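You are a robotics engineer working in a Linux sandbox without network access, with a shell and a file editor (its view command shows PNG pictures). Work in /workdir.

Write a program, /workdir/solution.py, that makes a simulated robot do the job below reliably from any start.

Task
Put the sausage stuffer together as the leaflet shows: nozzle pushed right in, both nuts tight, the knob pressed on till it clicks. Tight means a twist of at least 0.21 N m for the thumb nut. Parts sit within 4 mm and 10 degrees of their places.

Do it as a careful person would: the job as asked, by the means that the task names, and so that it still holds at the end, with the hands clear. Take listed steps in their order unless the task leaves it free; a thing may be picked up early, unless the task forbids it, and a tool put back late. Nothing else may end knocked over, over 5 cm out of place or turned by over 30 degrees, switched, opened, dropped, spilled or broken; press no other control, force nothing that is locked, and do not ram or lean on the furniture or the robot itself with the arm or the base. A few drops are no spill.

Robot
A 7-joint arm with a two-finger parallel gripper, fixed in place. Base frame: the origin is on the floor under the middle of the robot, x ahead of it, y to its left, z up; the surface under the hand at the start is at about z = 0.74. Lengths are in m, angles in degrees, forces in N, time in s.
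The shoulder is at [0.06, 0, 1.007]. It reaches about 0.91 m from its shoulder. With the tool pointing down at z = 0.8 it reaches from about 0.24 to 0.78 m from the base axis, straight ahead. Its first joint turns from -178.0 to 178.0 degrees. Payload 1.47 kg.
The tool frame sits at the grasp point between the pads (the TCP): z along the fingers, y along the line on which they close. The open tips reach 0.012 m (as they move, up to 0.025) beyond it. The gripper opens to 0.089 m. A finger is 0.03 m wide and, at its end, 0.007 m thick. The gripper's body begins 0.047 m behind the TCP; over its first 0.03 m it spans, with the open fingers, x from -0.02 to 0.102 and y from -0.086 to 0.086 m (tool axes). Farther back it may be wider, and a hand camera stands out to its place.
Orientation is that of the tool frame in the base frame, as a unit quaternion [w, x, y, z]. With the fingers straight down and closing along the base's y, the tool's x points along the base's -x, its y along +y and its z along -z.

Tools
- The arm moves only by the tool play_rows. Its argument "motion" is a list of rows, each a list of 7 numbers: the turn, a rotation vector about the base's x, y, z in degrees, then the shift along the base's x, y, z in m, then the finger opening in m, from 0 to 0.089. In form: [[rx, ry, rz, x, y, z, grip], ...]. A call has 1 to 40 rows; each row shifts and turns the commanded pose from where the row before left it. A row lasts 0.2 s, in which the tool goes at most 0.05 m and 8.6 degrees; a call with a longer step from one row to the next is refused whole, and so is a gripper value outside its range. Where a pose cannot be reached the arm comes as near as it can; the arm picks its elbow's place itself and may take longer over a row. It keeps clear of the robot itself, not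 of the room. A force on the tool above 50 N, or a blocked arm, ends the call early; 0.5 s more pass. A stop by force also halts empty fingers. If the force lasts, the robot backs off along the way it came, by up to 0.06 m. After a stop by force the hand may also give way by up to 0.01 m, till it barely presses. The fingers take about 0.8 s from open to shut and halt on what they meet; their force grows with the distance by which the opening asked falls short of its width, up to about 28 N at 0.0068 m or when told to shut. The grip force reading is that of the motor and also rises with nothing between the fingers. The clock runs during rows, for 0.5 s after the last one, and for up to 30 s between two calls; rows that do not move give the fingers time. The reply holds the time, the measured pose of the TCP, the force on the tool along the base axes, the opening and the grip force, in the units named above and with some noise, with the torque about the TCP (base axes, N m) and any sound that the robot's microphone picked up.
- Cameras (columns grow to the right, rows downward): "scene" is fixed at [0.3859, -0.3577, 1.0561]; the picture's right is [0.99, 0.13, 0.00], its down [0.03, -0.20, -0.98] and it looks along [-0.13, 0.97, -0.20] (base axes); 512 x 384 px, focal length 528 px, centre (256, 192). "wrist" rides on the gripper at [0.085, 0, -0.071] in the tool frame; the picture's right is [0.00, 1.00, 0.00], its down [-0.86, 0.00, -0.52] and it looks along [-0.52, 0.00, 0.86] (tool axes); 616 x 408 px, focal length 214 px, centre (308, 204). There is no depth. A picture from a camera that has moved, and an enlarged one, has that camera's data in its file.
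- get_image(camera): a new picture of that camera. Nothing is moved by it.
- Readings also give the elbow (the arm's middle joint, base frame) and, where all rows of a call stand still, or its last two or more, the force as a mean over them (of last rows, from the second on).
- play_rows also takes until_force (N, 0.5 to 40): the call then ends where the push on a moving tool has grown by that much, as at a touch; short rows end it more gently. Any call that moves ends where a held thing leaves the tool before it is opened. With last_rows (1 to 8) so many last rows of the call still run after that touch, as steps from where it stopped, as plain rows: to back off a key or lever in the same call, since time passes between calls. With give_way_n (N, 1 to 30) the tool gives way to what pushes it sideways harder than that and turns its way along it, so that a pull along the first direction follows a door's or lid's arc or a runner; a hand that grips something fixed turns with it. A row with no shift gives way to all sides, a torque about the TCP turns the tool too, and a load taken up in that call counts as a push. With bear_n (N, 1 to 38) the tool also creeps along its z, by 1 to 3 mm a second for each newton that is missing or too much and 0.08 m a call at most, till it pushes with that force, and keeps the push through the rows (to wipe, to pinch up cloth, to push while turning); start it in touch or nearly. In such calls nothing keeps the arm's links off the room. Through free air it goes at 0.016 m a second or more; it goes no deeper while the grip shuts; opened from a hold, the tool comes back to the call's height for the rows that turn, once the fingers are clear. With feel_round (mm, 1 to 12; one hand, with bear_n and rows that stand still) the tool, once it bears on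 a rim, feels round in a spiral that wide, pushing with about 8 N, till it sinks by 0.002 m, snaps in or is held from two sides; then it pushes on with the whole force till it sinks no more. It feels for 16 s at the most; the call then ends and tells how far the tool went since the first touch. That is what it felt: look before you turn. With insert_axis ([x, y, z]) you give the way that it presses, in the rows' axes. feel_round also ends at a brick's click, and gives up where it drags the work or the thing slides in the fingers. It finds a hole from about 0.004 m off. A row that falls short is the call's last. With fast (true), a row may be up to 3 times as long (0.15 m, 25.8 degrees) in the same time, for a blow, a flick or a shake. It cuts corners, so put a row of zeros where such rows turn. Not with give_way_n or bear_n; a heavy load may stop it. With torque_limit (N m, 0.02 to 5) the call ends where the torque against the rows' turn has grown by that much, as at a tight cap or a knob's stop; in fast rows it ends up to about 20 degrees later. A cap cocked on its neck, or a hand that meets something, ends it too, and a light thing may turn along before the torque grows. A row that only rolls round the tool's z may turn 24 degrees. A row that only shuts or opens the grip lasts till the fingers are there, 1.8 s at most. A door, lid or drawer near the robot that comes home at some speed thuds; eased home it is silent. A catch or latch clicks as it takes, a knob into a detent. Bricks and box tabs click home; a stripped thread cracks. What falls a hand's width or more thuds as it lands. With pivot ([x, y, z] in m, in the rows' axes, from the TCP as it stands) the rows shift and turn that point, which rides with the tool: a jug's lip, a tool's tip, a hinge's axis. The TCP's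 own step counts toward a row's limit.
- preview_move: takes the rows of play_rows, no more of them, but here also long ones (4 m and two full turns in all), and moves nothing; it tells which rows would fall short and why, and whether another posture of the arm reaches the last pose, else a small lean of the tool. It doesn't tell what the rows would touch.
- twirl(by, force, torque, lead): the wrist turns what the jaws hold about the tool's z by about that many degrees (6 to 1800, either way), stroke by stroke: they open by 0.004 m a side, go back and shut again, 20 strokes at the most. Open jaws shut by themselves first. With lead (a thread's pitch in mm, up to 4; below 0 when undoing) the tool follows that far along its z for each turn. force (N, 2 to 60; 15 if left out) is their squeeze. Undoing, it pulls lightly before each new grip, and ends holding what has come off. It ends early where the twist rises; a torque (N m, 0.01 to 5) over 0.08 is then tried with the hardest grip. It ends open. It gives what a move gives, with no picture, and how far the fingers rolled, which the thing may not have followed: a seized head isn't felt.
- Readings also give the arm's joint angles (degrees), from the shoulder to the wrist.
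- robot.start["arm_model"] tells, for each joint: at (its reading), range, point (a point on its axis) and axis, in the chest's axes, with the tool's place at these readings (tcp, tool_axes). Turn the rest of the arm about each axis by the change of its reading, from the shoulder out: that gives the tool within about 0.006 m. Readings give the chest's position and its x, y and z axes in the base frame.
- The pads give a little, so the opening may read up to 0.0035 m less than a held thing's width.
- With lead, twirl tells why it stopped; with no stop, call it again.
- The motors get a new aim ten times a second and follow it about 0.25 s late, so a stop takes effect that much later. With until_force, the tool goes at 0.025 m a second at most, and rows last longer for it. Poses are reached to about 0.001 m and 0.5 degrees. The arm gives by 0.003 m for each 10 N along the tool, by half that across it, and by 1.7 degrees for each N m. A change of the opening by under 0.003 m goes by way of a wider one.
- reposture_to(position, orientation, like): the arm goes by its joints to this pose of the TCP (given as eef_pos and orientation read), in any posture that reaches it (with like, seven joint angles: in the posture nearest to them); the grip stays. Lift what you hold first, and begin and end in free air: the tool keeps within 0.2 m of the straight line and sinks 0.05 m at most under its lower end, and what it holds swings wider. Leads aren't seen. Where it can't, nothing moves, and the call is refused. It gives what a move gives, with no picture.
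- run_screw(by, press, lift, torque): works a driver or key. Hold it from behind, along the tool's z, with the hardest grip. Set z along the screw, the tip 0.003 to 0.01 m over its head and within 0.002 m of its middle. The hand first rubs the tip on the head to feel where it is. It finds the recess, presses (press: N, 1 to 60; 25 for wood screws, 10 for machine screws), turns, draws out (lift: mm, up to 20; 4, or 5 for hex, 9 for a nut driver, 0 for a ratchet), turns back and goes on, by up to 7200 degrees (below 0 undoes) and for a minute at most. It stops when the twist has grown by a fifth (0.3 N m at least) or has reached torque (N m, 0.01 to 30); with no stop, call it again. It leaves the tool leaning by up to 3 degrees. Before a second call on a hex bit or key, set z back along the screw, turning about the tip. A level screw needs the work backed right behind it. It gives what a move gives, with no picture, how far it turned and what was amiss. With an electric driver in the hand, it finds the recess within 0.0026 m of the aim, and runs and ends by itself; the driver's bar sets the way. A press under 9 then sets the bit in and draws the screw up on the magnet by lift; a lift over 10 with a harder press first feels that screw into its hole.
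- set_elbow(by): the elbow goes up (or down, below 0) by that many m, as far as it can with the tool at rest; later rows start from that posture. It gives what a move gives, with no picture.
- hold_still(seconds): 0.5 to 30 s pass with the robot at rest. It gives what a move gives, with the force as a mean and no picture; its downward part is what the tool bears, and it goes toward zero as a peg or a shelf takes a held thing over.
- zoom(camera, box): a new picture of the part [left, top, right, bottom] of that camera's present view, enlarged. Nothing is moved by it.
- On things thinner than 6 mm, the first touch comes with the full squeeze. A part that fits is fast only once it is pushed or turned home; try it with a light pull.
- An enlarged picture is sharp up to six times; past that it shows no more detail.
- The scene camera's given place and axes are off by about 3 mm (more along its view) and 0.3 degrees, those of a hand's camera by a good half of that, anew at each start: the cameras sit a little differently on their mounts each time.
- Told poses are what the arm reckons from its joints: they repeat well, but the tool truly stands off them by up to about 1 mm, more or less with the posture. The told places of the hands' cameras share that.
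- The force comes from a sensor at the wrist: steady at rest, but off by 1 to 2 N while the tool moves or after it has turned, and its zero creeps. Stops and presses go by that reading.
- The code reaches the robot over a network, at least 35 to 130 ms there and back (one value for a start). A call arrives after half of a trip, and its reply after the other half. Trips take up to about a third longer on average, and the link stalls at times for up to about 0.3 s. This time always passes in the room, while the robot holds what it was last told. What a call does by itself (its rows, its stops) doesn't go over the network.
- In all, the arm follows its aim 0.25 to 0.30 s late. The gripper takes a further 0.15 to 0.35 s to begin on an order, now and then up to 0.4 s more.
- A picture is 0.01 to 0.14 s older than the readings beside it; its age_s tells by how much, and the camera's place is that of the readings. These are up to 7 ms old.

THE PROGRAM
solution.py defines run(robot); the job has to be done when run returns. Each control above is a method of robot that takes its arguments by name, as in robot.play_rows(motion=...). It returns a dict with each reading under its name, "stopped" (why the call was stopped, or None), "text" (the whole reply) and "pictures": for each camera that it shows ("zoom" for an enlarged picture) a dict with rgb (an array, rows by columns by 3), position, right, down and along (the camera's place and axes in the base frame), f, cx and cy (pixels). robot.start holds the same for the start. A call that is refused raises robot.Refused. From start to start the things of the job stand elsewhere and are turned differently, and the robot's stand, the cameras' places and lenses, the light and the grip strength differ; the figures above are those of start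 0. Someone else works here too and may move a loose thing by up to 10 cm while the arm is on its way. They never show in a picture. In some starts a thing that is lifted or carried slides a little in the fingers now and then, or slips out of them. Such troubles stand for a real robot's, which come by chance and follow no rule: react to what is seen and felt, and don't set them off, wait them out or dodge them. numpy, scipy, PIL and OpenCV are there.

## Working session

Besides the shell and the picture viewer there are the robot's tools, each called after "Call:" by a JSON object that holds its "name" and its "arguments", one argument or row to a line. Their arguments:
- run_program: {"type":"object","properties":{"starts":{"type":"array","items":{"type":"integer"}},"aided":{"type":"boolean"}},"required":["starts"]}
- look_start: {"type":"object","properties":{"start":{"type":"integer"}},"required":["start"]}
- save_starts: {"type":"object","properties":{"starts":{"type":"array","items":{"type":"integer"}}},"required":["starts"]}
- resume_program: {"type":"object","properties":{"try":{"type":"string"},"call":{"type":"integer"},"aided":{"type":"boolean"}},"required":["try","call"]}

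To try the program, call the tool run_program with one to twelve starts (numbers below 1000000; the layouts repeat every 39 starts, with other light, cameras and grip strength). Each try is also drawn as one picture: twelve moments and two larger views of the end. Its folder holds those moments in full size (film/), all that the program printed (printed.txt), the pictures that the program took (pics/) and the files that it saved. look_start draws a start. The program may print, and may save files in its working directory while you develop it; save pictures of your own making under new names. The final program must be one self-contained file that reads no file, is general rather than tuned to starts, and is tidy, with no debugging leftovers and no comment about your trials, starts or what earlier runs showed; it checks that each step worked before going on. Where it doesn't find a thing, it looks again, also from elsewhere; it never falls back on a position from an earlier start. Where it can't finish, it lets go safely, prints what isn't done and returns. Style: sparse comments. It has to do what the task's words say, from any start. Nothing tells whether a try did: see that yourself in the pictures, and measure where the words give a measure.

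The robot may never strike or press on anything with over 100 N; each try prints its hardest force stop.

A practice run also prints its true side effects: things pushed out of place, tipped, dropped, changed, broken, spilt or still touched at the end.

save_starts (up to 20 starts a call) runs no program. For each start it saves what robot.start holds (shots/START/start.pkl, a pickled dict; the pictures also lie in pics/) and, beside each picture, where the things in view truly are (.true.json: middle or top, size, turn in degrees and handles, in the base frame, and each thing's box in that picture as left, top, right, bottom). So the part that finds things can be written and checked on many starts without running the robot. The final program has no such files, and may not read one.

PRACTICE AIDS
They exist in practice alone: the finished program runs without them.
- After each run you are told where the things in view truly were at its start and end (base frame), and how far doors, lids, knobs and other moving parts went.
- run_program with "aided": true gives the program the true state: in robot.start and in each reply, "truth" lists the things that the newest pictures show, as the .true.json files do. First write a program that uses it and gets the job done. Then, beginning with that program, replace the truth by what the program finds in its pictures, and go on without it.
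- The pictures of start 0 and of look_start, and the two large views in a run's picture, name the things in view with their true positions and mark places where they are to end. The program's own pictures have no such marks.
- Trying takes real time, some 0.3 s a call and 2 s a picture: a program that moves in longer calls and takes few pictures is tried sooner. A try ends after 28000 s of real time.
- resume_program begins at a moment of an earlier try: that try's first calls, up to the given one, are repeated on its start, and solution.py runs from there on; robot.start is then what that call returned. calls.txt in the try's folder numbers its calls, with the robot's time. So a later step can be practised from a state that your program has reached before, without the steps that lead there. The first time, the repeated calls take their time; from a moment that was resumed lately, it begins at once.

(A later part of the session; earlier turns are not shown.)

Call:
{"name": "run_program", "arguments": {
  "starts": [0,1,3,17],
  "aided": true
}}

```text
start 0: the program ran to its end; ended at 903 s after 308 calls; force stops 0; side effects: none; picture: runs/018_start0/film.png
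truly, at the start (base frame, m): stuffer barrel middle [0.275, 0.678, 0.809], turned -20.0 degrees; stuffer nozzle middle [0.125, 0.704, 0.771], turned -45.0 degrees; stuffer piston middle [0.237, 0.469, 0.837], turned 75.0 degrees; stuffer crossbar middle [0.481, 0.413, 0.76], turned 149.0 degrees; stop ring middle [0.271, 0.383, 0.763], turned 6.0 degrees; thumb nut middle [0.345, 0.41, 0.763], turned 86.0 degrees; thumb nut middle [0.326, 0.283, 0.754], turned -45.0 degrees; palm knob middle [0.431, 0.236, 0.771], turned 105.0 degrees; stuffer frame middle [0.346, 0.544, 0.83], turned -45.0 degrees
truly, at the end (base frame, m): stuffer barrel middle [0.338, 0.537, 0.823], turned -47.0 degrees; stuffer nozzle middle [0.29, 0.492, 0.784], turned -45.0 degrees; stuffer piston middle [0.347, 0.545, 0.856], turned 75.0 degrees; stuffer crossbar middle [0.346, 0.545, 0.885], turned 134.0 degrees; stop ring middle [0.347, 0.546, 0.901], turned 5.0 degrees; thumb nut middle [0.392, 0.499, 0.901], turned 70.0 degrees; thumb nut middle [0.301, 0.59, 0.901], turned 87.0 degrees; palm knob middle [0.347, 0.545, 0.943], turned 135.0 degrees; stuffer frame middle [0.347, 0.545, 0.83], turned -45.0 degrees; long blue board middle [0.325, 0.523, 0.756], turned -45.0 degrees; sausage stuffer leaflet middle [0.529, 0.71, 0.873], turned -43.0 degrees
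The stuffer is put together.

start 1: the program ran to its end; ended at 818 s after 254 calls; force stops 0; side effects: none; picture: runs/018_start1/film.png
truly, at the start (base frame, m): stuffer barrel middle [0.31, 0.241, 0.809], turned 145.0 degrees; stuffer nozzle middle [0.436, 0.36, 0.771], turned -90.0 degrees; stuffer piston middle [0.372, 0.113, 0.837], turned 61.0 degrees; stuffer crossbar middle [0.535, -0.161, 0.76], turned 132.0 degrees; stop ring middle [0.28, 0.089, 0.749], turned 159.0 degrees; thumb nut middle [0.416, -0.033, 0.763], turned -112.0 degrees; thumb nut middle [0.377, -0.092, 0.763], turned 38.0 degrees; palm knob middle [0.316, -0.261, 0.771], turned 83.0 degrees; stuffer frame middle [0.48, 0.09, 0.83], turned -90.0 degrees; long blue board middle [0.45, 0.09, 0.756], turned -90.0 degrees; sausage stuffer leaflet middle [0.727, 0.074, 0.873], turned -89.0 degrees
truly, at the end (base frame, m): stuffer barrel middle [0.469, 0.091, 0.823], turned -90.0 degrees; stuffer nozzle middle [0.403, 0.091, 0.784], turned -89.0 degrees; stuffer piston middle [0.48, 0.091, 0.856], turned 61.0 degrees; stuffer crossbar middle [0.48, 0.091, 0.885], turned 90.0 degrees; stop ring middle [0.481, 0.091, 0.901], turned 159.0 degrees; thumb nut middle [0.48, 0.155, 0.901], turned -33.0 degrees; thumb nut middle [0.48, 0.027, 0.901], turned 29.0 degrees; palm knob middle [0.48, 0.091, 0.943], turned 143.0 degrees; stuffer frame middle [0.48, 0.091, 0.83], turned -90.0 degrees; long blue board middle [0.45, 0.09, 0.756], turned -90.0 degrees; sausage stuffer leaflet middle [0.727, 0.074, 0.873], turned -89.0 degrees
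The stuffer is put together.

start 3: the program ran to its end; ended at 868 s after 275 calls; force stops 0; side effects: none; picture: runs/018_start3/film.png
truly, at the start (base frame, m): stuffer barrel middle [0.258, 0.671, 0.809], turned 76.0 degrees; stuffer nozzle middle [0.16, 0.739, 0.771], turned -45.0 degrees; stuffer piston middle [0.595, 0.26, 0.837], turned -133.0 degrees; stuffer crossbar middle [0.584, 0.447, 0.76], turned -154.0 degrees; stop ring middle [0.398, 0.367, 0.763], turned -92.0 degrees; thumb nut middle [0.404, 0.287, 0.754], turned 119.0 degrees; thumb nut middle [0.508, 0.359, 0.763], turned 122.0 degrees; palm knob middle [0.488, 0.231, 0.771], turned -66.0 degrees; long blue board middle [0.361, 0.559, 0.756], turned -45.0 degrees; stuffer frame middle [0.382, 0.58, 0.83], turned -45.0 degrees
truly, at the end (base frame, m): stuffer barrel middle [0.374, 0.572, 0.823], turned -44.0 degrees; stuffer nozzle middle [0.328, 0.524, 0.784], turned -43.0 degrees; stuffer piston middle [0.382, 0.58, 0.856], turned -103.0 degrees; stuffer crossbar middle [0.382, 0.581, 0.885], turned -45.0 degrees; stop ring middle [0.383, 0.581, 0.901], turned -62.0 degrees; thumb nut middle [0.337, 0.625, 0.901], turned -164.0 degrees; thumb nut middle [0.427, 0.534, 0.901], turned 117.0 degrees; palm knob middle [0.465, 0.502, 0.771], turned -112.0 degrees; stuffer frame middle [0.382, 0.58, 0.83], turned -45.0 degrees; long blue board middle [0.361, 0.559, 0.756], turned -45.0 degrees; sausage stuffer leaflet middle [0.551, 0.749, 0.873], turned -45.0 degrees
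trying again: the part slipped out of the fingers
trying again: the part slipped out of the fingers
trying again: there is no free way
trying again: there is no free way
trying again: there is no free way
trying again: there is no free way
trying again: there is no free way
Stopped: a step went wrong too often. Not done: knob clicked on

start 17: the program ran to its end; ended at 508 s after 167 calls; force stops 0; side effects: none; picture: runs/018_start17/film.png
truly, at the start (base frame, m): stuffer barrel middle [0.474, 0.235, 0.809], turned -65.0 degrees; stuffer nozzle middle [0.386, 0.36, 0.771], turned -90.0 degrees; stuffer piston middle [0.348, 0.252, 0.837], turned 119.0 degrees; stuffer crossbar middle [0.367, -0.242, 0.76], turned 108.0 degrees; stop ring middle [0.239, 0.228, 0.751], turned -87.0 degrees; thumb nut middle [0.294, 0.033, 0.763], turned -50.0 degrees; thumb nut middle [0.239, -0.142, 0.754], turned 68.0 degrees; palm knob middle [0.251, -0.231, 0.771], turned -76.0 degrees; stuffer frame middle [0.43, 0.09, 0.83], turned -90.0 degrees; sausage stuffer leaflet middle [0.68, 0.088, 0.873], turned -90.0 degrees; long blue board middle [0.4, 0.09, 0.756], turned -90.0 degrees
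truly, at the end (base frame, m): stuffer barrel middle [0.419, 0.09, 0.823], turned -90.0 degrees; stuffer nozzle middle [0.354, 0.089, 0.784], turned -88.0 degrees; stuffer piston middle [0.43, 0.089, 0.856], turned 89.0 degrees; stuffer crossbar middle [0.43, 0.09, 0.885], turned 90.0 degrees; stop ring middle [0.239, 0.228, 0.751], turned -87.0 degrees; thumb nut middle [0.43, 0.026, 0.901], turned -91.0 degrees; thumb nut middle [0.239, -0.142, 0.753], turned 68.0 degrees; palm knob middle [0.251, -0.231, 0.771], turned -76.0 degrees; stuffer frame middle [0.43, 0.09, 0.83], turned -90.0 degrees; long blue board middle [0.4, 0.09, 0.756], turned -90.0 degrees
trying again: the hand did not arrive
trying again: the hand did not arrive
trying again: the hand did not arrive
trying again: the hand did not arrive
trying again: the hand did not arrive
trying again: the hand did not arrive
Stopped: a step went wrong too often. Not done: second nut tight, stop ring on the rod, knob clicked on
```

```bash
cd /workdir; awk '/STEP knob/,0' runs/018_start3/log.txt | cut -c1-330 | head -70; echo ------; awk '/STEP second nut/,0' runs/018_start17/log.txt | cut -c1-400 | head -24
```

```text
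STEP knob clicked on
  #248 travel<take<carry t=817/1065 p=[0.4873, 0.2289, 0.8305] F=[-0.3, -0.4, -0.6] g=0.0624 q=[14, 11, 12, 130, 10, 33, -57] 
  #249 pic wrist f=1050 look<refit<take
   @ knob refit 0.51 moved 0.2 c=[487.9 230.2 771. ] tilt=0.0 yaw=-0.0 ERR=[-0.1 -0.8  0. ] true tilt=0 yaw=-67.0
  #250 pic wrist f=214 look<check_surroundings<take
  #251 take<carry<bring t=819/1067 p=[0.4875, 0.2289, 0.8309] F=[-0.3, -0.4, -0.6] g=0.0624 q=[14, 11, 12, 130, 10, 33, -57] 
  #252 feel<take<carry t=822/1070 p=[0.4868, 0.2292, 0.7827] F=[0.1, 0.2, 0.0] g=0.0624 q=[15, 18, 12, 131, 9, 25, -58] 
  #253 grip<take<carry t=824/1072 p=[0.4868, 0.2292, 0.7831] F=[0.1, 0.1, 0.0] g=0.0413 q=[15, 18, 12, 131, 9, 25, -58] 
  #254 pic wrist f=640 look<look_at_load<take
   @ knob gripped, 66 edges c=[487.1 230.4 771. ] tilt=0.1 yaw=-0.0 ERR=[ 0.1 -0.6  0. ] true tilt=0 yaw=-66.0
  #255 nudge<lift<carry t=826/1076 p=[0.4875, 0.2294, 0.8128] F=[0.2, 0.1, -0.4] g=0.0413 q=[14, 14, 12, 131, 10, 30, -57] 
  #256 pic wrist f=640 look<look_at_load<check_hold
   hold knob 0.98 [-0. -0.  0.] [ 0.  0. -0.]
   @ knob held c=[487.8 230.6 800.7] tilt=0.1 yaw=-0.0 ERR=[-0.2 -0.4 -0.3] true tilt=0 yaw=-66.0
  #257 travel<insert<carry t=831/1084 p=[0.3987, 0.5515, 0.9968] F=[-0.9, 0.4, -0.8] g=0.0 q=[42, 30, 21, 76, -6, 67, -28] stopped in row 24: the held thing left the tool; the commanded pose is heard: thud
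  #258 nudge<withdraw<attempt t=833/1086 p=[0.4, 0.5505, 1.0587] F=[0.3, 0.0, -0.3] g=0.0 q=[43, 30, 21, 65, -6, 78, -28] 
  #259 travel<overlook<locate t=836/1089 p=[0.5101, 0.3506, 1.0495] F=[0.4, 0.6, 0.5] g=0.0 q=[28, 6, 10, 100, 0, 59, -7] 
  #260 pic wrist f=325 look<locate<attempt
  #261 travel<overlook<locate t=840/1094 p=[0.3341, 0.5276, 1.0491] F=[0.2, 0.6, 0.3] g=0.0 q=[46, 12, 21, 93, -11, 62, 25] 
  #262 pic wrist f=324 look<locate<attempt
  #263 travel<overlook<locate t=844/1098 p=[0.1526, 0.6652, 1.0493] F=[0.1, 0.6, 0.4] g=0.0 q=[71, 34, 24, 62, -24, 76, 49] 
  #264 pic wrist f=316 look<locate<attempt
   @ knob candidate 0.58 c=[469.9 498.4 771. ] tilt=0.0 yaw=-0.0 ERR=[ 4.9 -3.6  0. ] true tilt=57 yaw=-112.0
  #265 travel<views_round<study t=851/1106 p=[0.4714, 0.4973, 0.9834] F=[0.2, 0.1, 1.8] g=0.0 q=[46, 38, 8, 61, -6, 82, 82] 
  #266 grip<views_round<study t=853/1107 p=[0.4714, 0.497, 0.9834] F=[0.3, 0.0, 1.7] g=0.0884 q=[45, 38, 8, 62, -5, 81, 82] 
  #267 pic wrist f=1220 look<views_round<study
  #268 travel<views_round<study t=858/1112 p=[0.4714, 0.4972, 0.9836] F=[-0.7, -1.3, -1.3] g=0.0884 q=[31, 40, 34, 62, -21, 82, -70] 
  #269 pic wrist f=1287 look<views_round<study
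   @ knob studied 0.94 c=[465.3 501.6 771.6] tilt=56.7 yaw=50.7 ERR=[ 0.3 -0.4  0.6] true tilt=57 yaw=-112.0
  #270 nudge<withdraw<attempt t=861/1115 p=[0.4718, 0.4975, 1.0593] F=[-0.7, -1.2, -1.3] g=0.0624 q=[38, 45, 32, 39, -22, 99, -72] 
  #271 nudge<withdraw<attempt t=862/1117 p=[0.4718, 0.4974, 1.0592] F=[-0.8, -1.2, -1.4] g=0.0624 q=[38, 45, 32, 39, -22, 99, -72] 
  #272 nudge<withdraw<attempt t=864/1118 p=[0.4718, 0.4974, 1.0592] F=[-0.6, -1.1, -1.2] g=0.0624 q=[38, 45, 32, 39, -22, 99, -72] 
  #273 nudge<withdraw<attempt t=865/1120 p=[0.4718, 0.4974, 1.0592] F=[-0.6, -1.2, -1.4] g=0.0624 q=[38, 45, 32, 39, -22, 99, -72] 
  #274 nudge<withdraw<attempt t=867/1121 p=[0.4718, 0.4974, 1.0592] F=[-0.5, -1.2, -1.3] g=0.0624 q=[38, 45, 32, 39, -22, 99, -72] 
  #275 nudge<withdraw t=868/1122 p=[0.4718, 0.4974, 1.0592] F=[-0.7, -1.3, -1.4] g=0.0624 q=[38, 45, 32, 39, -22, 99, -72] 
------
STEP second nut tight
  #155 travel<take<carry t=479/622 p=[0.2257, -0.1424, 0.8458] F=[-0.6, 0.8, -0.1] g=0.0496 q=[-176, 64, 127, 171, -49, 70, 175]  out of reach, approached as far as the arm can: row 19 (row 19: joint 1, 7 at its end (1 is at the shoulder); short by 0.031 m and 1.0 degrees)
  #156 nudge<withdraw<attempt t=482/624 p=[0.2265, -0.1424, 1.0604] F=[-0.6, 1.1, -0.2] g=0.0496 q=[-167, 64, 152, 140, -25, 100, 174] 
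  #157 travel<take<carry t=484/626 p=[0.2272, -0.1433, 0.8449] F=[-0.6, 0.9, 0.0] g=0.0496 q=[-175, 63, 127, 171, -49, 69, 176]  out of reach, approached as far as the arm can: row 6 (row 6: the arm would meet the robot's body; short by 0.03 m and 1.0 degrees)
  #158 nudge<withdraw<attempt t=487/628 p=[0.2269, -0.1434, 1.0607] F=[-0.5, 1.2, -0.2] g=0.0496 q=[-167, 63, 152, 140, -25, 100, 174] 
  #159 travel<take<carry t=489/630 p=[0.2265, -0.1429, 0.8439] F=[-0.4, 1.1, -0.1] g=0.0496 q=[-175, 62, 127, 171, -49, 69, 175]  out of reach, approached as far as the arm can: row 6 (row 6: the arm would meet the robot's body; short by 0.028 m and 1.0 degrees)
  #160 nudge<withdraw<attempt t=492/632 p=[0.2264, -0.1431, 1.0598] F=[-0.4, 1.0, 0.0] g=0.0496 q=[-167, 64, 152, 140, -25, 100, 174] 
  #161 travel<take<carry t=494/633 p=[0.2267, -0.143, 0.8446] F=[-0.3, 1.1, 0.3] g=0.0496 q=[-175, 63, 127, 170, -49, 69, 176]  out of reach, approached as far as the arm can: row 6 (row 6: the arm would meet the robot's body; short by 0.03 m and 1.0 degrees)
  #162 nudge<withdraw<attempt t=497/635 p=[0.2269, -0.1429, 1.0604] F=[-0.7, 1.1, 0.2] g=0.0496 q=[-167, 63, 152, 140, -25, 100, 174] 
  #163 travel<take<carry t=499/637 p=[0.2265, -0.1437, 0.846] F=[-0.3, 1.0, 0.2] g=0.0496 q=[-175, 64, 127, 171, -49, 70, 176]  out of reach, approached as far as the arm can: row 6 (row 6: the arm would meet the robot's body; short by 0.031 m and 1.0 degrees)
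  #164 nudge<withdraw<attempt t=502/639 p=[0.2267, -0.1431, 1.0606] F=[-0.3, 0.8, 0.0] g=0.0496 q=[-167, 64, 152, 140, -25, 100, 174] 
  #165 travel<take<carry t=504/640 p=[0.2269, -0.1421, 0.847] F=[-0.3, 1.2, 0.1] g=0.0496 q=[-175, 63, 128, 170, -48, 69, 175]  out of reach, approached as far as the arm can: row 6 (row 6: the arm would meet the robot's body; short by 0.031 m and 1.0 degrees)
  #166 nudge<withdraw<attempt t=506/643 p=[0.227, -0.1426, 1.0607] F=[-0.6, 1.2, -0.1] g=0.0496 q=[-167, 63, 152, 140, -25, 100, 174] 
  #167 nudge<withdraw t=508/644 p=[0.2269, -0.1427, 1.0604] F=[-0.9, 1.1, 0.1] g=0.0496 q=[-167, 63, 152, 140, -25, 100, 174] 
```

View /workdir/runs/018_start3/film.png

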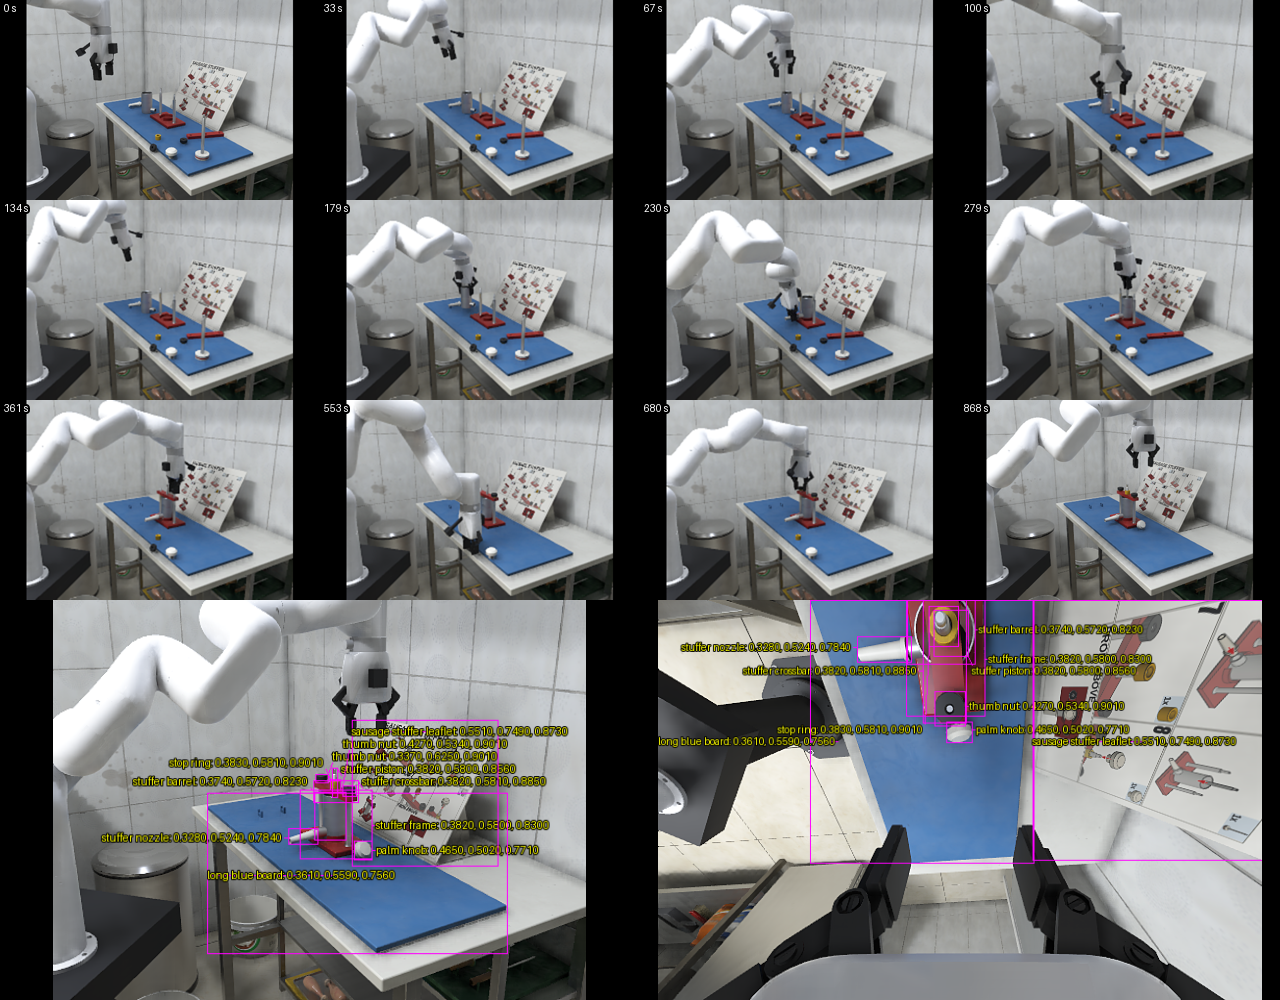

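```bash
cd /workdir; awk '/STEP first nut/,/STEP second nut/' runs/018_start17/log.txt | cut -c1-300 | tail -22; echo; grep -B12 -A3 -m1 "left the tool" runs/018_start3/log.txt | cut -c1-260; echo; grep -h "fingers rolled" runs/018_*/log.txt | sed 's/.*q=/q=/' | cut -c1-150
```

```text
   @ frame assembly 0.92 0.21 c=[429.6  90.6 830.5] tilt=0.0 yaw=-90.0 ERR=[-0.4  0.6  0.5] true tilt=0 yaw=-90.0
   verify first nut [0.  0.2 0.1] [-0.1  0.2 -1.2] 0.83
   @ first nut verified c=[429.5  26.7 907.8] tilt=0.2 yaw=-14.9 ERR=[-0.5  0.7 -0.2] true tilt=0 yaw=-65.0
   @ first nut seated c=[429.2  26.4 909. ] tilt=0.0 yaw=-15.0 ERR=[-0.8  0.4  1. ] true tilt=0 yaw=-65.0
  #142 travel<screw_on<attempt t=309/377 p=[0.4298, 0.0272, 0.959] F=[-0.5, 0.7, -0.1] g=0.0444 q=[-85, 71, 118, 131, -58, 97, -70] 
  #143 feel<screw_on<attempt t=311/379 p=[0.4298, 0.0273, 0.9243] F=[0.3, 0.2, -0.5] g=0.0444 q=[-86, 73, 113, 135, -61, 93, -70] 
  #144 screw_on<attempt t=377/470 p=[0.4293, 0.0267, 0.9193] F=[-0.2, 0.6, -0.1] g=0.0436 q=[-118, 28, 125, 140, -25, 59, 161]  fingers rolled: 1160.0 strokes: 7
  #145 unwind<screw_on<attempt t=385/477 p=[0.4291, 0.0267, 0.923] F=[0.0, 0.3, -0.2] g=0.0436 q=[-84, 76, 114, 134, -63, 96, -69] 
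  #146 screw_on<attempt t=458/604 p=[0.4293, 0.0269, 0.918] F=[0.7, -0.6, 0.2] g=0.0444 q=[-92, 59, 112, 136, -54, 81, 5] the twist at the wrist rose to the torque asked for fingers rolled: 1032.0 strokes: 8 stopped: the twist at the wrist rose to the torque asked for
  #147 unwind<screw_on<attempt t=461/607 p=[0.4296, 0.027, 0.9241] F=[0.0, 0.2, 0.3] g=0.0444 q=[-85, 74, 114, 135, -62, 94, -70] 
  #148 nudge<screw_on<attempt t=462/608 p=[0.4296, 0.0267, 0.9645] F=[0.0, 0.2, 0.3] g=0.0444 q=[-84, 71, 118, 131, -57, 97, -71] 
  #149 screw_on<attempt t=464/609 p=[0.4297, 0.0265, 0.9642] F=[0.0, 0.3, -0.1] g=0.0444 q=[-100, 48, 119, 133, -42, 78, -84] 
  #150 travel<views_round<verify t=465/610 p=[0.4288, 0.0267, 0.9838] F=[0.3, 0.1, 0.2] g=0.0444 q=[-101, 46, 122, 131, -39, 80, -76] 
  #151 grip<views_round<verify t=467/611 p=[0.4288, 0.0268, 0.9838] F=[-0.1, -0.1, 0.3] g=0.0876 q=[-101, 46, 122, 131, -39, 80, -76] 
  #152 pic wrist f=910 look<views_round<verify
  #153 travel<views_round<verify t=474/616 p=[0.4285, 0.0265, 0.9839] F=[0.3, 0.0, 0.3] g=0.0876 q=[-140, 24, 148, 134, -13, 67, 121] 
  #154 pic wrist f=888 look<views_round<verify
   @ frame assembly 0.84 0.22 c=[429.6  90.8 830.5] tilt=0.0 yaw=-90.0 ERR=[-0.4  0.8  0.5] true tilt=0 yaw=-90.0
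   verify first nut [-0.2  1.   0.2] [-0.4  0.1 -0.7] 0.83
   @ first nut verified c=[429.4  26.8 900.3] tilt=1.0 yaw=-89.8 ERR=[-0.6  0.8 -0.7] true tilt=0 yaw=-91.0
   @ first nut seated c=[429.2  26.9 901. ] tilt=0.0 yaw=-90.0 ERR=[-0.8  0.9 -0. ] true tilt=0 yaw=-91.0
STEP second nut tight

  #33 pic wrist f=662 look<refit<take
   @ barrel refit 0.70 moved 1.0 c=[257.6 671.3 809. ] tilt=0.0 yaw=75.5 ERR=[-0.4  0.3 -0. ] true tilt=0 yaw=76.0
  #34 pic wrist f=214 look<check_surroundings<take
  #35 take<carry<bring t=110/118 p=[0.2465, 0.6728, 0.9029] F=[1.5, 2.2, 3.2] g=0.0779 q=[54, 46, 32, 69, -23, 61, -5] 
  #36 feel<take<carry t=113/120 p=[0.2466, 0.6726, 0.8461] F=[-0.2, 0.0, -0.1] g=0.0779 q=[54, 49, 31, 73, -25, 54, -4] 
  #37 grip<take<carry t=115/123 p=[0.2468, 0.6731, 0.8454] F=[0.2, -0.1, 0.0] g=0.0581 q=[54, 50, 31, 73, -25, 54, -4] 
  #38 pic wrist f=372 look<look_at_load<take
   @ barrel gripped, 93 edges c=[257.7 671.3 809. ] tilt=0.1 yaw=75.5 ERR=[-0.3 -0.7 -0. ] true tilt=0 yaw=76.0
  #39 nudge<lift<carry t=117/128 p=[0.2461, 0.6725, 0.876] F=[-0.1, 0.1, -2.2] g=0.0581 q=[54, 47, 31, 72, -24, 57, -4] 
  #40 pic wrist f=372 look<look_at_load<check_hold
   hold barrel 0.92 [ 0.  0. -0.] [-0.  0.  0.]
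   @ barrel held c=[257.  670.7 839.6] tilt=0.1 yaw=75.5 ERR=[ 0.  -0.3  0.6] true tilt=0 yaw=76.0
  #41 travel<insert<carry t=119/131 p=[0.2767, 0.6567, 1.0053] F=[0.6, 0.3, 0.5] g=0.0 q=[57, 40, 27, 60, -20, 73, 14] stopped in row 7: the held thing left the tool; the commanded pose is 
  #42 nudge<withdraw<attempt t=121/132 p=[0.2765, 0.6563, 1.0603] F=[0.0, 0.2, 0.7] g=0.0 q=[61, 44, 26, 44, -20, 85, 13] 
  #43 travel<overlook<locate t=126/136 p=[0.5106, 0.3513, 1.0501] F=[0.3, 0.9, 0.8] g=0.0 q=[20, 6, 19, 100, 0, 58, -7] 
  #44 pic wrist f=328 look<locate<attempt

q=[54, 27, 3, 89, -1, 64, 151]  fingers rolled: 1170.0 strokes: 7
q=[34, 30, 28, 88, -15, 66, -29] the twist at the wrist rose to the torque asked for fingers rolled: 1026.0 strokes: 8 stopped: the twist at the wrist
q=[78, 37, -16, 73, 11, 72, 174]  fingers rolled: 1200.0 strokes: 7
q=[65, 36, 4, 75, -3, 70, 101] the twist at the wrist rose to the torque asked for fingers rolled: 948.0 strokes: 7 stopped: the twist at the wrist ro
q=[-108, 15, 114, 131, -16, 56, 164]  fingers rolled: 1170.0 strokes: 7
q=[-85, 50, 103, 128, -50, 76, -9] the twist at the wrist rose to the torque asked for fingers rolled: 1006.0 strokes: 8 stopped: the twist at the wri
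q=[-85, 5, 106, 126, -7, 55, 155]  fingers rolled: 1170.0 strokes: 7
q=[-64, 42, 97, 123, -45, 71, -9] the twist at the wrist rose to the torque asked for fingers rolled: 1016.0 strokes: 8 stopped: the twist at the wris
q=[-118, 28, 125, 140, -25, 59, 161]  fingers rolled: 1160.0 strokes: 7
q=[-92, 59, 112, 136, -54, 81, 5] the twist at the wrist rose to the torque asked for fingers rolled: 1032.0 strokes: 8 stopped: the twist at the wris
q=[62, 38, -10, 71, 7, 71, 157]  fingers rolled: 1180.0 strokes: 7
q=[55, 40, 0, 68, 1, 74, 100] the twist at the wrist rose to the torque asked for fingers rolled: 949.0 strokes: 7 stopped: the twist at the wrist ros
q=[73, 49, -14, 54, 12, 78, 166]  fingers rolled: 1190.0 strokes: 7
q=[66, 50, 0, 50, 0, 80, 97] the twist at the wrist rose to the torque asked for fingers rolled: 949.0 strokes: 7 stopped: the twist at the wrist rose
```

```bash
cd /workdir; for s in 0 1 3 17; do echo "== $s"; grep -h "verify \|short \|missing\|mount" runs/018_start$s/log.txt | grep -v "#" | cut -c1-150 | tr -s ' ' | tr '\n' ';' ; echo; done; echo; grep -h "   hold" runs/018_*/log.txt | tr -s ' ' | grep -v "\[ *-*0\. -*0\. -*0\.\] \[ *-*0\. -*0\. -*0\.\]"; grep -h "   hold" runs/018_*/log.txt | awk '{for(i=1;i<=NF;i++) if($i ~ /^[01]\.[0-9]+$/){print $i; break}}' | sort -n | head -20 | tr '\n' ' '
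```

```text
== 0
 @ frame found 0.72 mount [ 86.5 -0. -72.6] c=[347.2 543.6 830.5] tilt=0.0 yaw=-45.1 ERR=[ 1.2 -0.4 0.5] true tilt=0 yaw=-45.0; short barrel 0.3; short barrel -0.0; verify barrel [ 0. -0.1 -0.2] [ 0.2 -0.4 -0.6] 0.71; short piston 0.0; short nozzle -0.6; verify nozzle [ 2.8 -2.9 0.5] [-0.5 -0.2 0.2] 0.78; short piston 7.0; short piston 7.3; verify piston [0. 0.4 0. ] [-1. 0.6 0.8] 0.73; short crossbar 26.3; short crossbar -0.1; verify crossbar [-0.4 0.3 -0.6] [-0.5 0.4 -0.9] 0.84; short first nut -0.9; verify first nut [-0.4 0.1 -0. ] [ 0.2 -0.6 -1.2] 0.91; verify first nut [-0.9 0.2 0.1] [-0. -0.6 -0.5] 0.88; short second nut -0.5; short second nut 0.8; short second nut -1.2; verify second nut [-0.5 0.2 0.2] [-0.3 0. -1.2] 0.9; verify second nut [-0.7 0.4 -0.1] [-0.1 -0.1 -1. ] 0.83; short stop ring -0.2; verify stop ring [ 0.3 -0. -0. ] [ 0.7 0.5 -0. ] 0.91; short knob -2.8; verify knob [-0.1 0.1 -0. ] [ 0.1 -0.1 -2.5] 0.87;
== 1
 @ frame found 0.73 mount [ 87. 0.6 -71.1] c=[479.8 90.3 830.5] tilt=0.0 yaw=-90.1 ERR=[-0.2 0.3 0.5] true tilt=0 yaw=-90.0; short barrel 0.3; verify barrel [ 0.1 -0.1 -0. ] [ 0.2 -0.4 -1.2] 0.7; short piston -0.4; short nozzle 18.5; short nozzle -1.2; verify nozzle [-0.1 -2.9 0.4] [-0.3 0.2 0.1] 0.83; short piston 0.3; verify piston [-0.1 0.1 0. ] [-0. 0.3 0.8] 0.73; short crossbar -0.3; verify crossbar [-0.1 0.2 0.4] [ 0.4 0.7 -0.4] 0.82; short first nut -1.0; verify first nut [-0.1 0.8 -0. ] [-0.3 -0.2 -1.3] 0.91; verify first nut [-0.3 0.9 0. ] [-0.3 -0.2 -0.7] 0.83; short second nut -0.6; verify second nut [ 0. 0.5 -0.1] [-0.2 -0.2 -1.4] 0.88; verify second nut [ 0.3 0.3 -0. ] [-0.1 -0.2 -1. ] 0.8; short stop ring -0.3; verify stop ring [ 0.4 -0.1 -0. ] [ 0.6 -0.1 -0.2] 0.89; short knob -2.8; verify knob [-0.1 0. 0. ] [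 0.1 0.3 -2.4] 0.92;
== 3
 @ frame found 0.74 mount [ 86.7 -1.3 -73.2] c=[382.2 579.6 830.5] tilt=0.0 yaw=-45.1 ERR=[ 0.2 -0.4 0.5] true tilt=0 yaw=-45.0; short barrel 0.1; verify barrel [ 0. -0. 0.4] [ 0.4 0.3 -1.4] 0.71; short nozzle 0.2; verify nozzle [ 2.8 -2.8 0.5] [-0.8 -0.9 -1. ] 0.77; short piston 0.4; verify piston [-0.1 -0.1 0. ] [ 0.2 -0.2 0.6] 0.66; short crossbar -0.6; verify crossbar [-0. -0. -0.] [ 0.2 1.1 -0.5] 0.86; short first nut -0.9; verify first nut [-0.6 0.5 0.1] [-0.2 0.1 -1.5] 0.9; verify first nut [-0.5 0.1 0.1] [-0.1 -0. -1. ] 0.86; short second nut -0.2; short second nut -0.6; verify second nut [ 0. 0.3 -0.1] [ 0.1 0.2 -1.3] 0.94; verify second nut [-0.1 0. 0. ] [ 0.1 0.2 -0.8] 0.85; short stop ring -0.4; verify stop ring [-0.2 -0.1 -0. ] [ 0.6 0.6 -0.6] 0.9;
== 17
 @ frame found 0.75 mount [ 87. 0.8 -71.3] c=[429.5 90.8 830.5] tilt=0.0 yaw=-89.8 ERR=[-0.5 0.8 0.5] true tilt=0 yaw=-90.0; short barrel 0.4; verify barrel [ 0.3 -0.2 0.8] [0.2 0.3 0. ] 0.72; short nozzle -0.8; verify nozzle [-0. -3.1 1.2] [-0.6 0.1 0.8] 0.84; short piston 0.8; verify piston [-0.1 0.1 -0. ] [-0.2 -1.3 0.8] 0.71; short crossbar -0.7; verify crossbar [-0.3 0.7 -0.2] [ 0.2 -0.2 -0.7] 0.83; short first nut -0.8; verify first nut [0. 0.2 0.1] [-0.1 0.2 -1.2] 0.83; verify first nut [-0.2 1. 0.2] [-0.4 0.1 -0.7] 0.83;

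 hold piston 0.62 [-0.3 -0.6 -0. ] [0. 0.5 5.5]
 hold second nut 0.97 [0.1 0.2 0. ] [-0.6 -0. -5.4]
 hold crossbar 0.9 [-0. -0.3 0.1] [-0.2 -0. 4.3]
0.62 0.7 0.71 0.82 0.82 0.83 0.84 0.85 0.85 0.86 0.86 0.87 0.87 0.88 0.88 0.88 0.88 0.88 0.89 0.89 
```

```bash
cd /workdir; for s in 1 17; do grep -h " q=" runs/018_start$s/log.txt | sed 's/^ *#\([0-9]*\) \([a-z_]*<[a-z_]*\).* q=\[\([^]]*\)\].*/\1 \2 \3/' | grep "travel" | head -34 | awk '{printf "%s %s q1=%s%s%s %s| ", $1,substr($2,8,5),$3,$4,$5,$9}'; echo; echo; done; grep -h "nudge<lift" runs/018_start1/log.txt | cut -c1-110; grep -B3 "left the tool" runs/017_start0/log.txt | cut -c1-200
```

```text
2 overl q1=3,-36,11, 10| 4 views q1=-18,-9,29, 106| 6 views q1=-9,-8,20, -3| 8 views q1=0,-8,12, -112| 10 overl q1=-33,-30,4, -34| 12 overl q1=-20,-41,28, -2| 14 overl q1=-31,-25,69, 32| 16 views q1=-127,-25,98, 61| 18 views q1=-144,-10,122, -87| 20 views q1=-106,27,153, -69| 22 views q1=-107,28,154, 91| 24 views q1=-157,42,124, 110| 26 views q1=-133,73,120, -30| 28 views q1=-96,71,140, -37| 30 views q1=-130,54,159, 98| 32 take q1=-103,25,147, 56| 41 inser q1=-75,41,96, -79| 48 views q1=-83,41,111, -78| 51 views q1=-120,14,136, 118| 53 take q1=-105,40,134, 31| 62 inser q1=-81,16,119, 20| 69 take q1=-17,45,71, -102| 73 take q1=-17,39,70, -94| 75 take q1=-16,44,70, -103| 83 inser q1=-87,54,98, -115| 93 views q1=-96,43,124, -78| 96 views q1=-133,24,151, 121| 98 take q1=-100,15,140, 15| 107 inser q1=-109,16,127, 9| 115 views q1=-88,29,111, -87| 118 views q1=-124,11,138, 117| 120 take q1=-153,-28,132, 9| 129 inser q1=-120,12,135, 110| 136 views q1=-116,13,131, 119| 

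2 overl q1=4,-47,12, 11| 4 views q1=-24,-21,34, 99| 6 views q1=-8,-19,20, -6| 8 views q1=8,-18,5, -111| 10 overl q1=-29,-39,-4, -34| 12 overl q1=-17,-52,25, -3| 14 overl q1=-23,-36,62, 29| 16 views q1=-68,-27,87, 58| 18 views q1=-76,-4,104, -83| 20 views q1=-160,63,130, -38| 22 views q1=-160,64,130, 123| 24 views q1=-91,44,150, 101| 26 views q1=-54,69,130, -34| 28 views q1=-128,98,139, -13| 30 views q1=-156,76,140, 126| 32 take q1=-90,-18,120, 101| 41 inser q1=-92,20,113, 140| 49 views q1=-99,38,125, 138| 52 views q1=-69,80,122, -57| 54 take q1=-23,80,95, -84| 63 inser q1=-86,97,99, -106| 71 views q1=-80,74,127, -59| 74 views q1=-125,38,148, 129| 76 take q1=-77,30,126, 19| 85 inser q1=-95,39,126, 28| 94 views q1=-77,62,118, -66| 97 views q1=-116,26,136, 126| 99 take q1=-126,44,88, 75| 108 inser q1=-110,28,131, 123| 115 views q1=-110,28,131, 130| 118 views q1=-74,68,119, -62| 120 take q1=-101,61,111, 2| 129 inser q1=-86,47,111, -1| 137 views q1=-85,68,120, -62| 

  #39 nudge<lift<carry t=116/122 p=[0.3031, 0.2312, 0.8751] F=[-0.2, 0.1, -2.3] g=0.0579 q=[-102, 22, 145, 152
  #60 nudge<lift<carry t=156/169 p=[0.3719, 0.1134, 0.9218] F=[0.3, 0.3, -0.6] g=0.0115 q=[-105, 38, 130, 146,
  #81 nudge<lift<carry t=187/204 p=[0.4301, 0.3596, 0.8123] F=[-0.2, -0.1, -0.2] g=0.0189 q=[-15, 45, 68, 114,
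  #105 nudge<lift<carry t=235/266 p=[0.3886, 0.2421, 0.9223] F=[-0.2, 0.2, -0.9] g=0.0115 q=[-100, 12, 138, 13
  #127 nudge<lift<carry t=284/330 p=[0.535, -0.1603, 0.8114] F=[0.0, -0.3, -1.6] g=0.0301 q=[-152, -28, 130, 1
  #148 nudge<lift<carry t=326/390 p=[0.3766, -0.0911, 0.8115] F=[-0.1, -0.1, -0.5] g=0.0301 q=[-131, 23, 110, 
  #182 nudge<lift<carry t=532/686 p=[0.415, -0.0328, 0.8116] F=[0.1, 0.1, 0.2] g=0.0291 q=[-131, 8, 124, 151, 
  #217 nudge<lift<carry t=742/955 p=[0.2792, 0.0885, 0.7993] F=[0.0, 0.0, 0.2] g=0.024 q=[-91, 98, 100, 167, -
  #239 nudge<lift<carry t=787/1013 p=[0.3167, -0.2603, 0.8111] F=[-0.3, 0.2, -0.1] g=0.0413 q=[-133, 96, 100, 
  #204 move<nudge<carry t=350/439 p=[0.4808, 0.4135, 0.8117] F=[-0.1, -0.1, -1.5] g=0.0299 q=[39, 33, 7, 98, -5, 50, 79] 
  #205 pic wrist f=317 look<see_load<check_hold
   hold crossbar [ 0.   0.1 -0.1] [ 0.7 -0.5 -0. ]
  #206 travel<insert<carry t=352/442 p=[0.4751, 0.4201, 0.9638] F=[-0.9, 1.0, 0.1] g=0.0 q=[39, 24, 8, 86, -3, 70, 79] stopped in row 8: the held thing left the tool; the commanded pose is 
```

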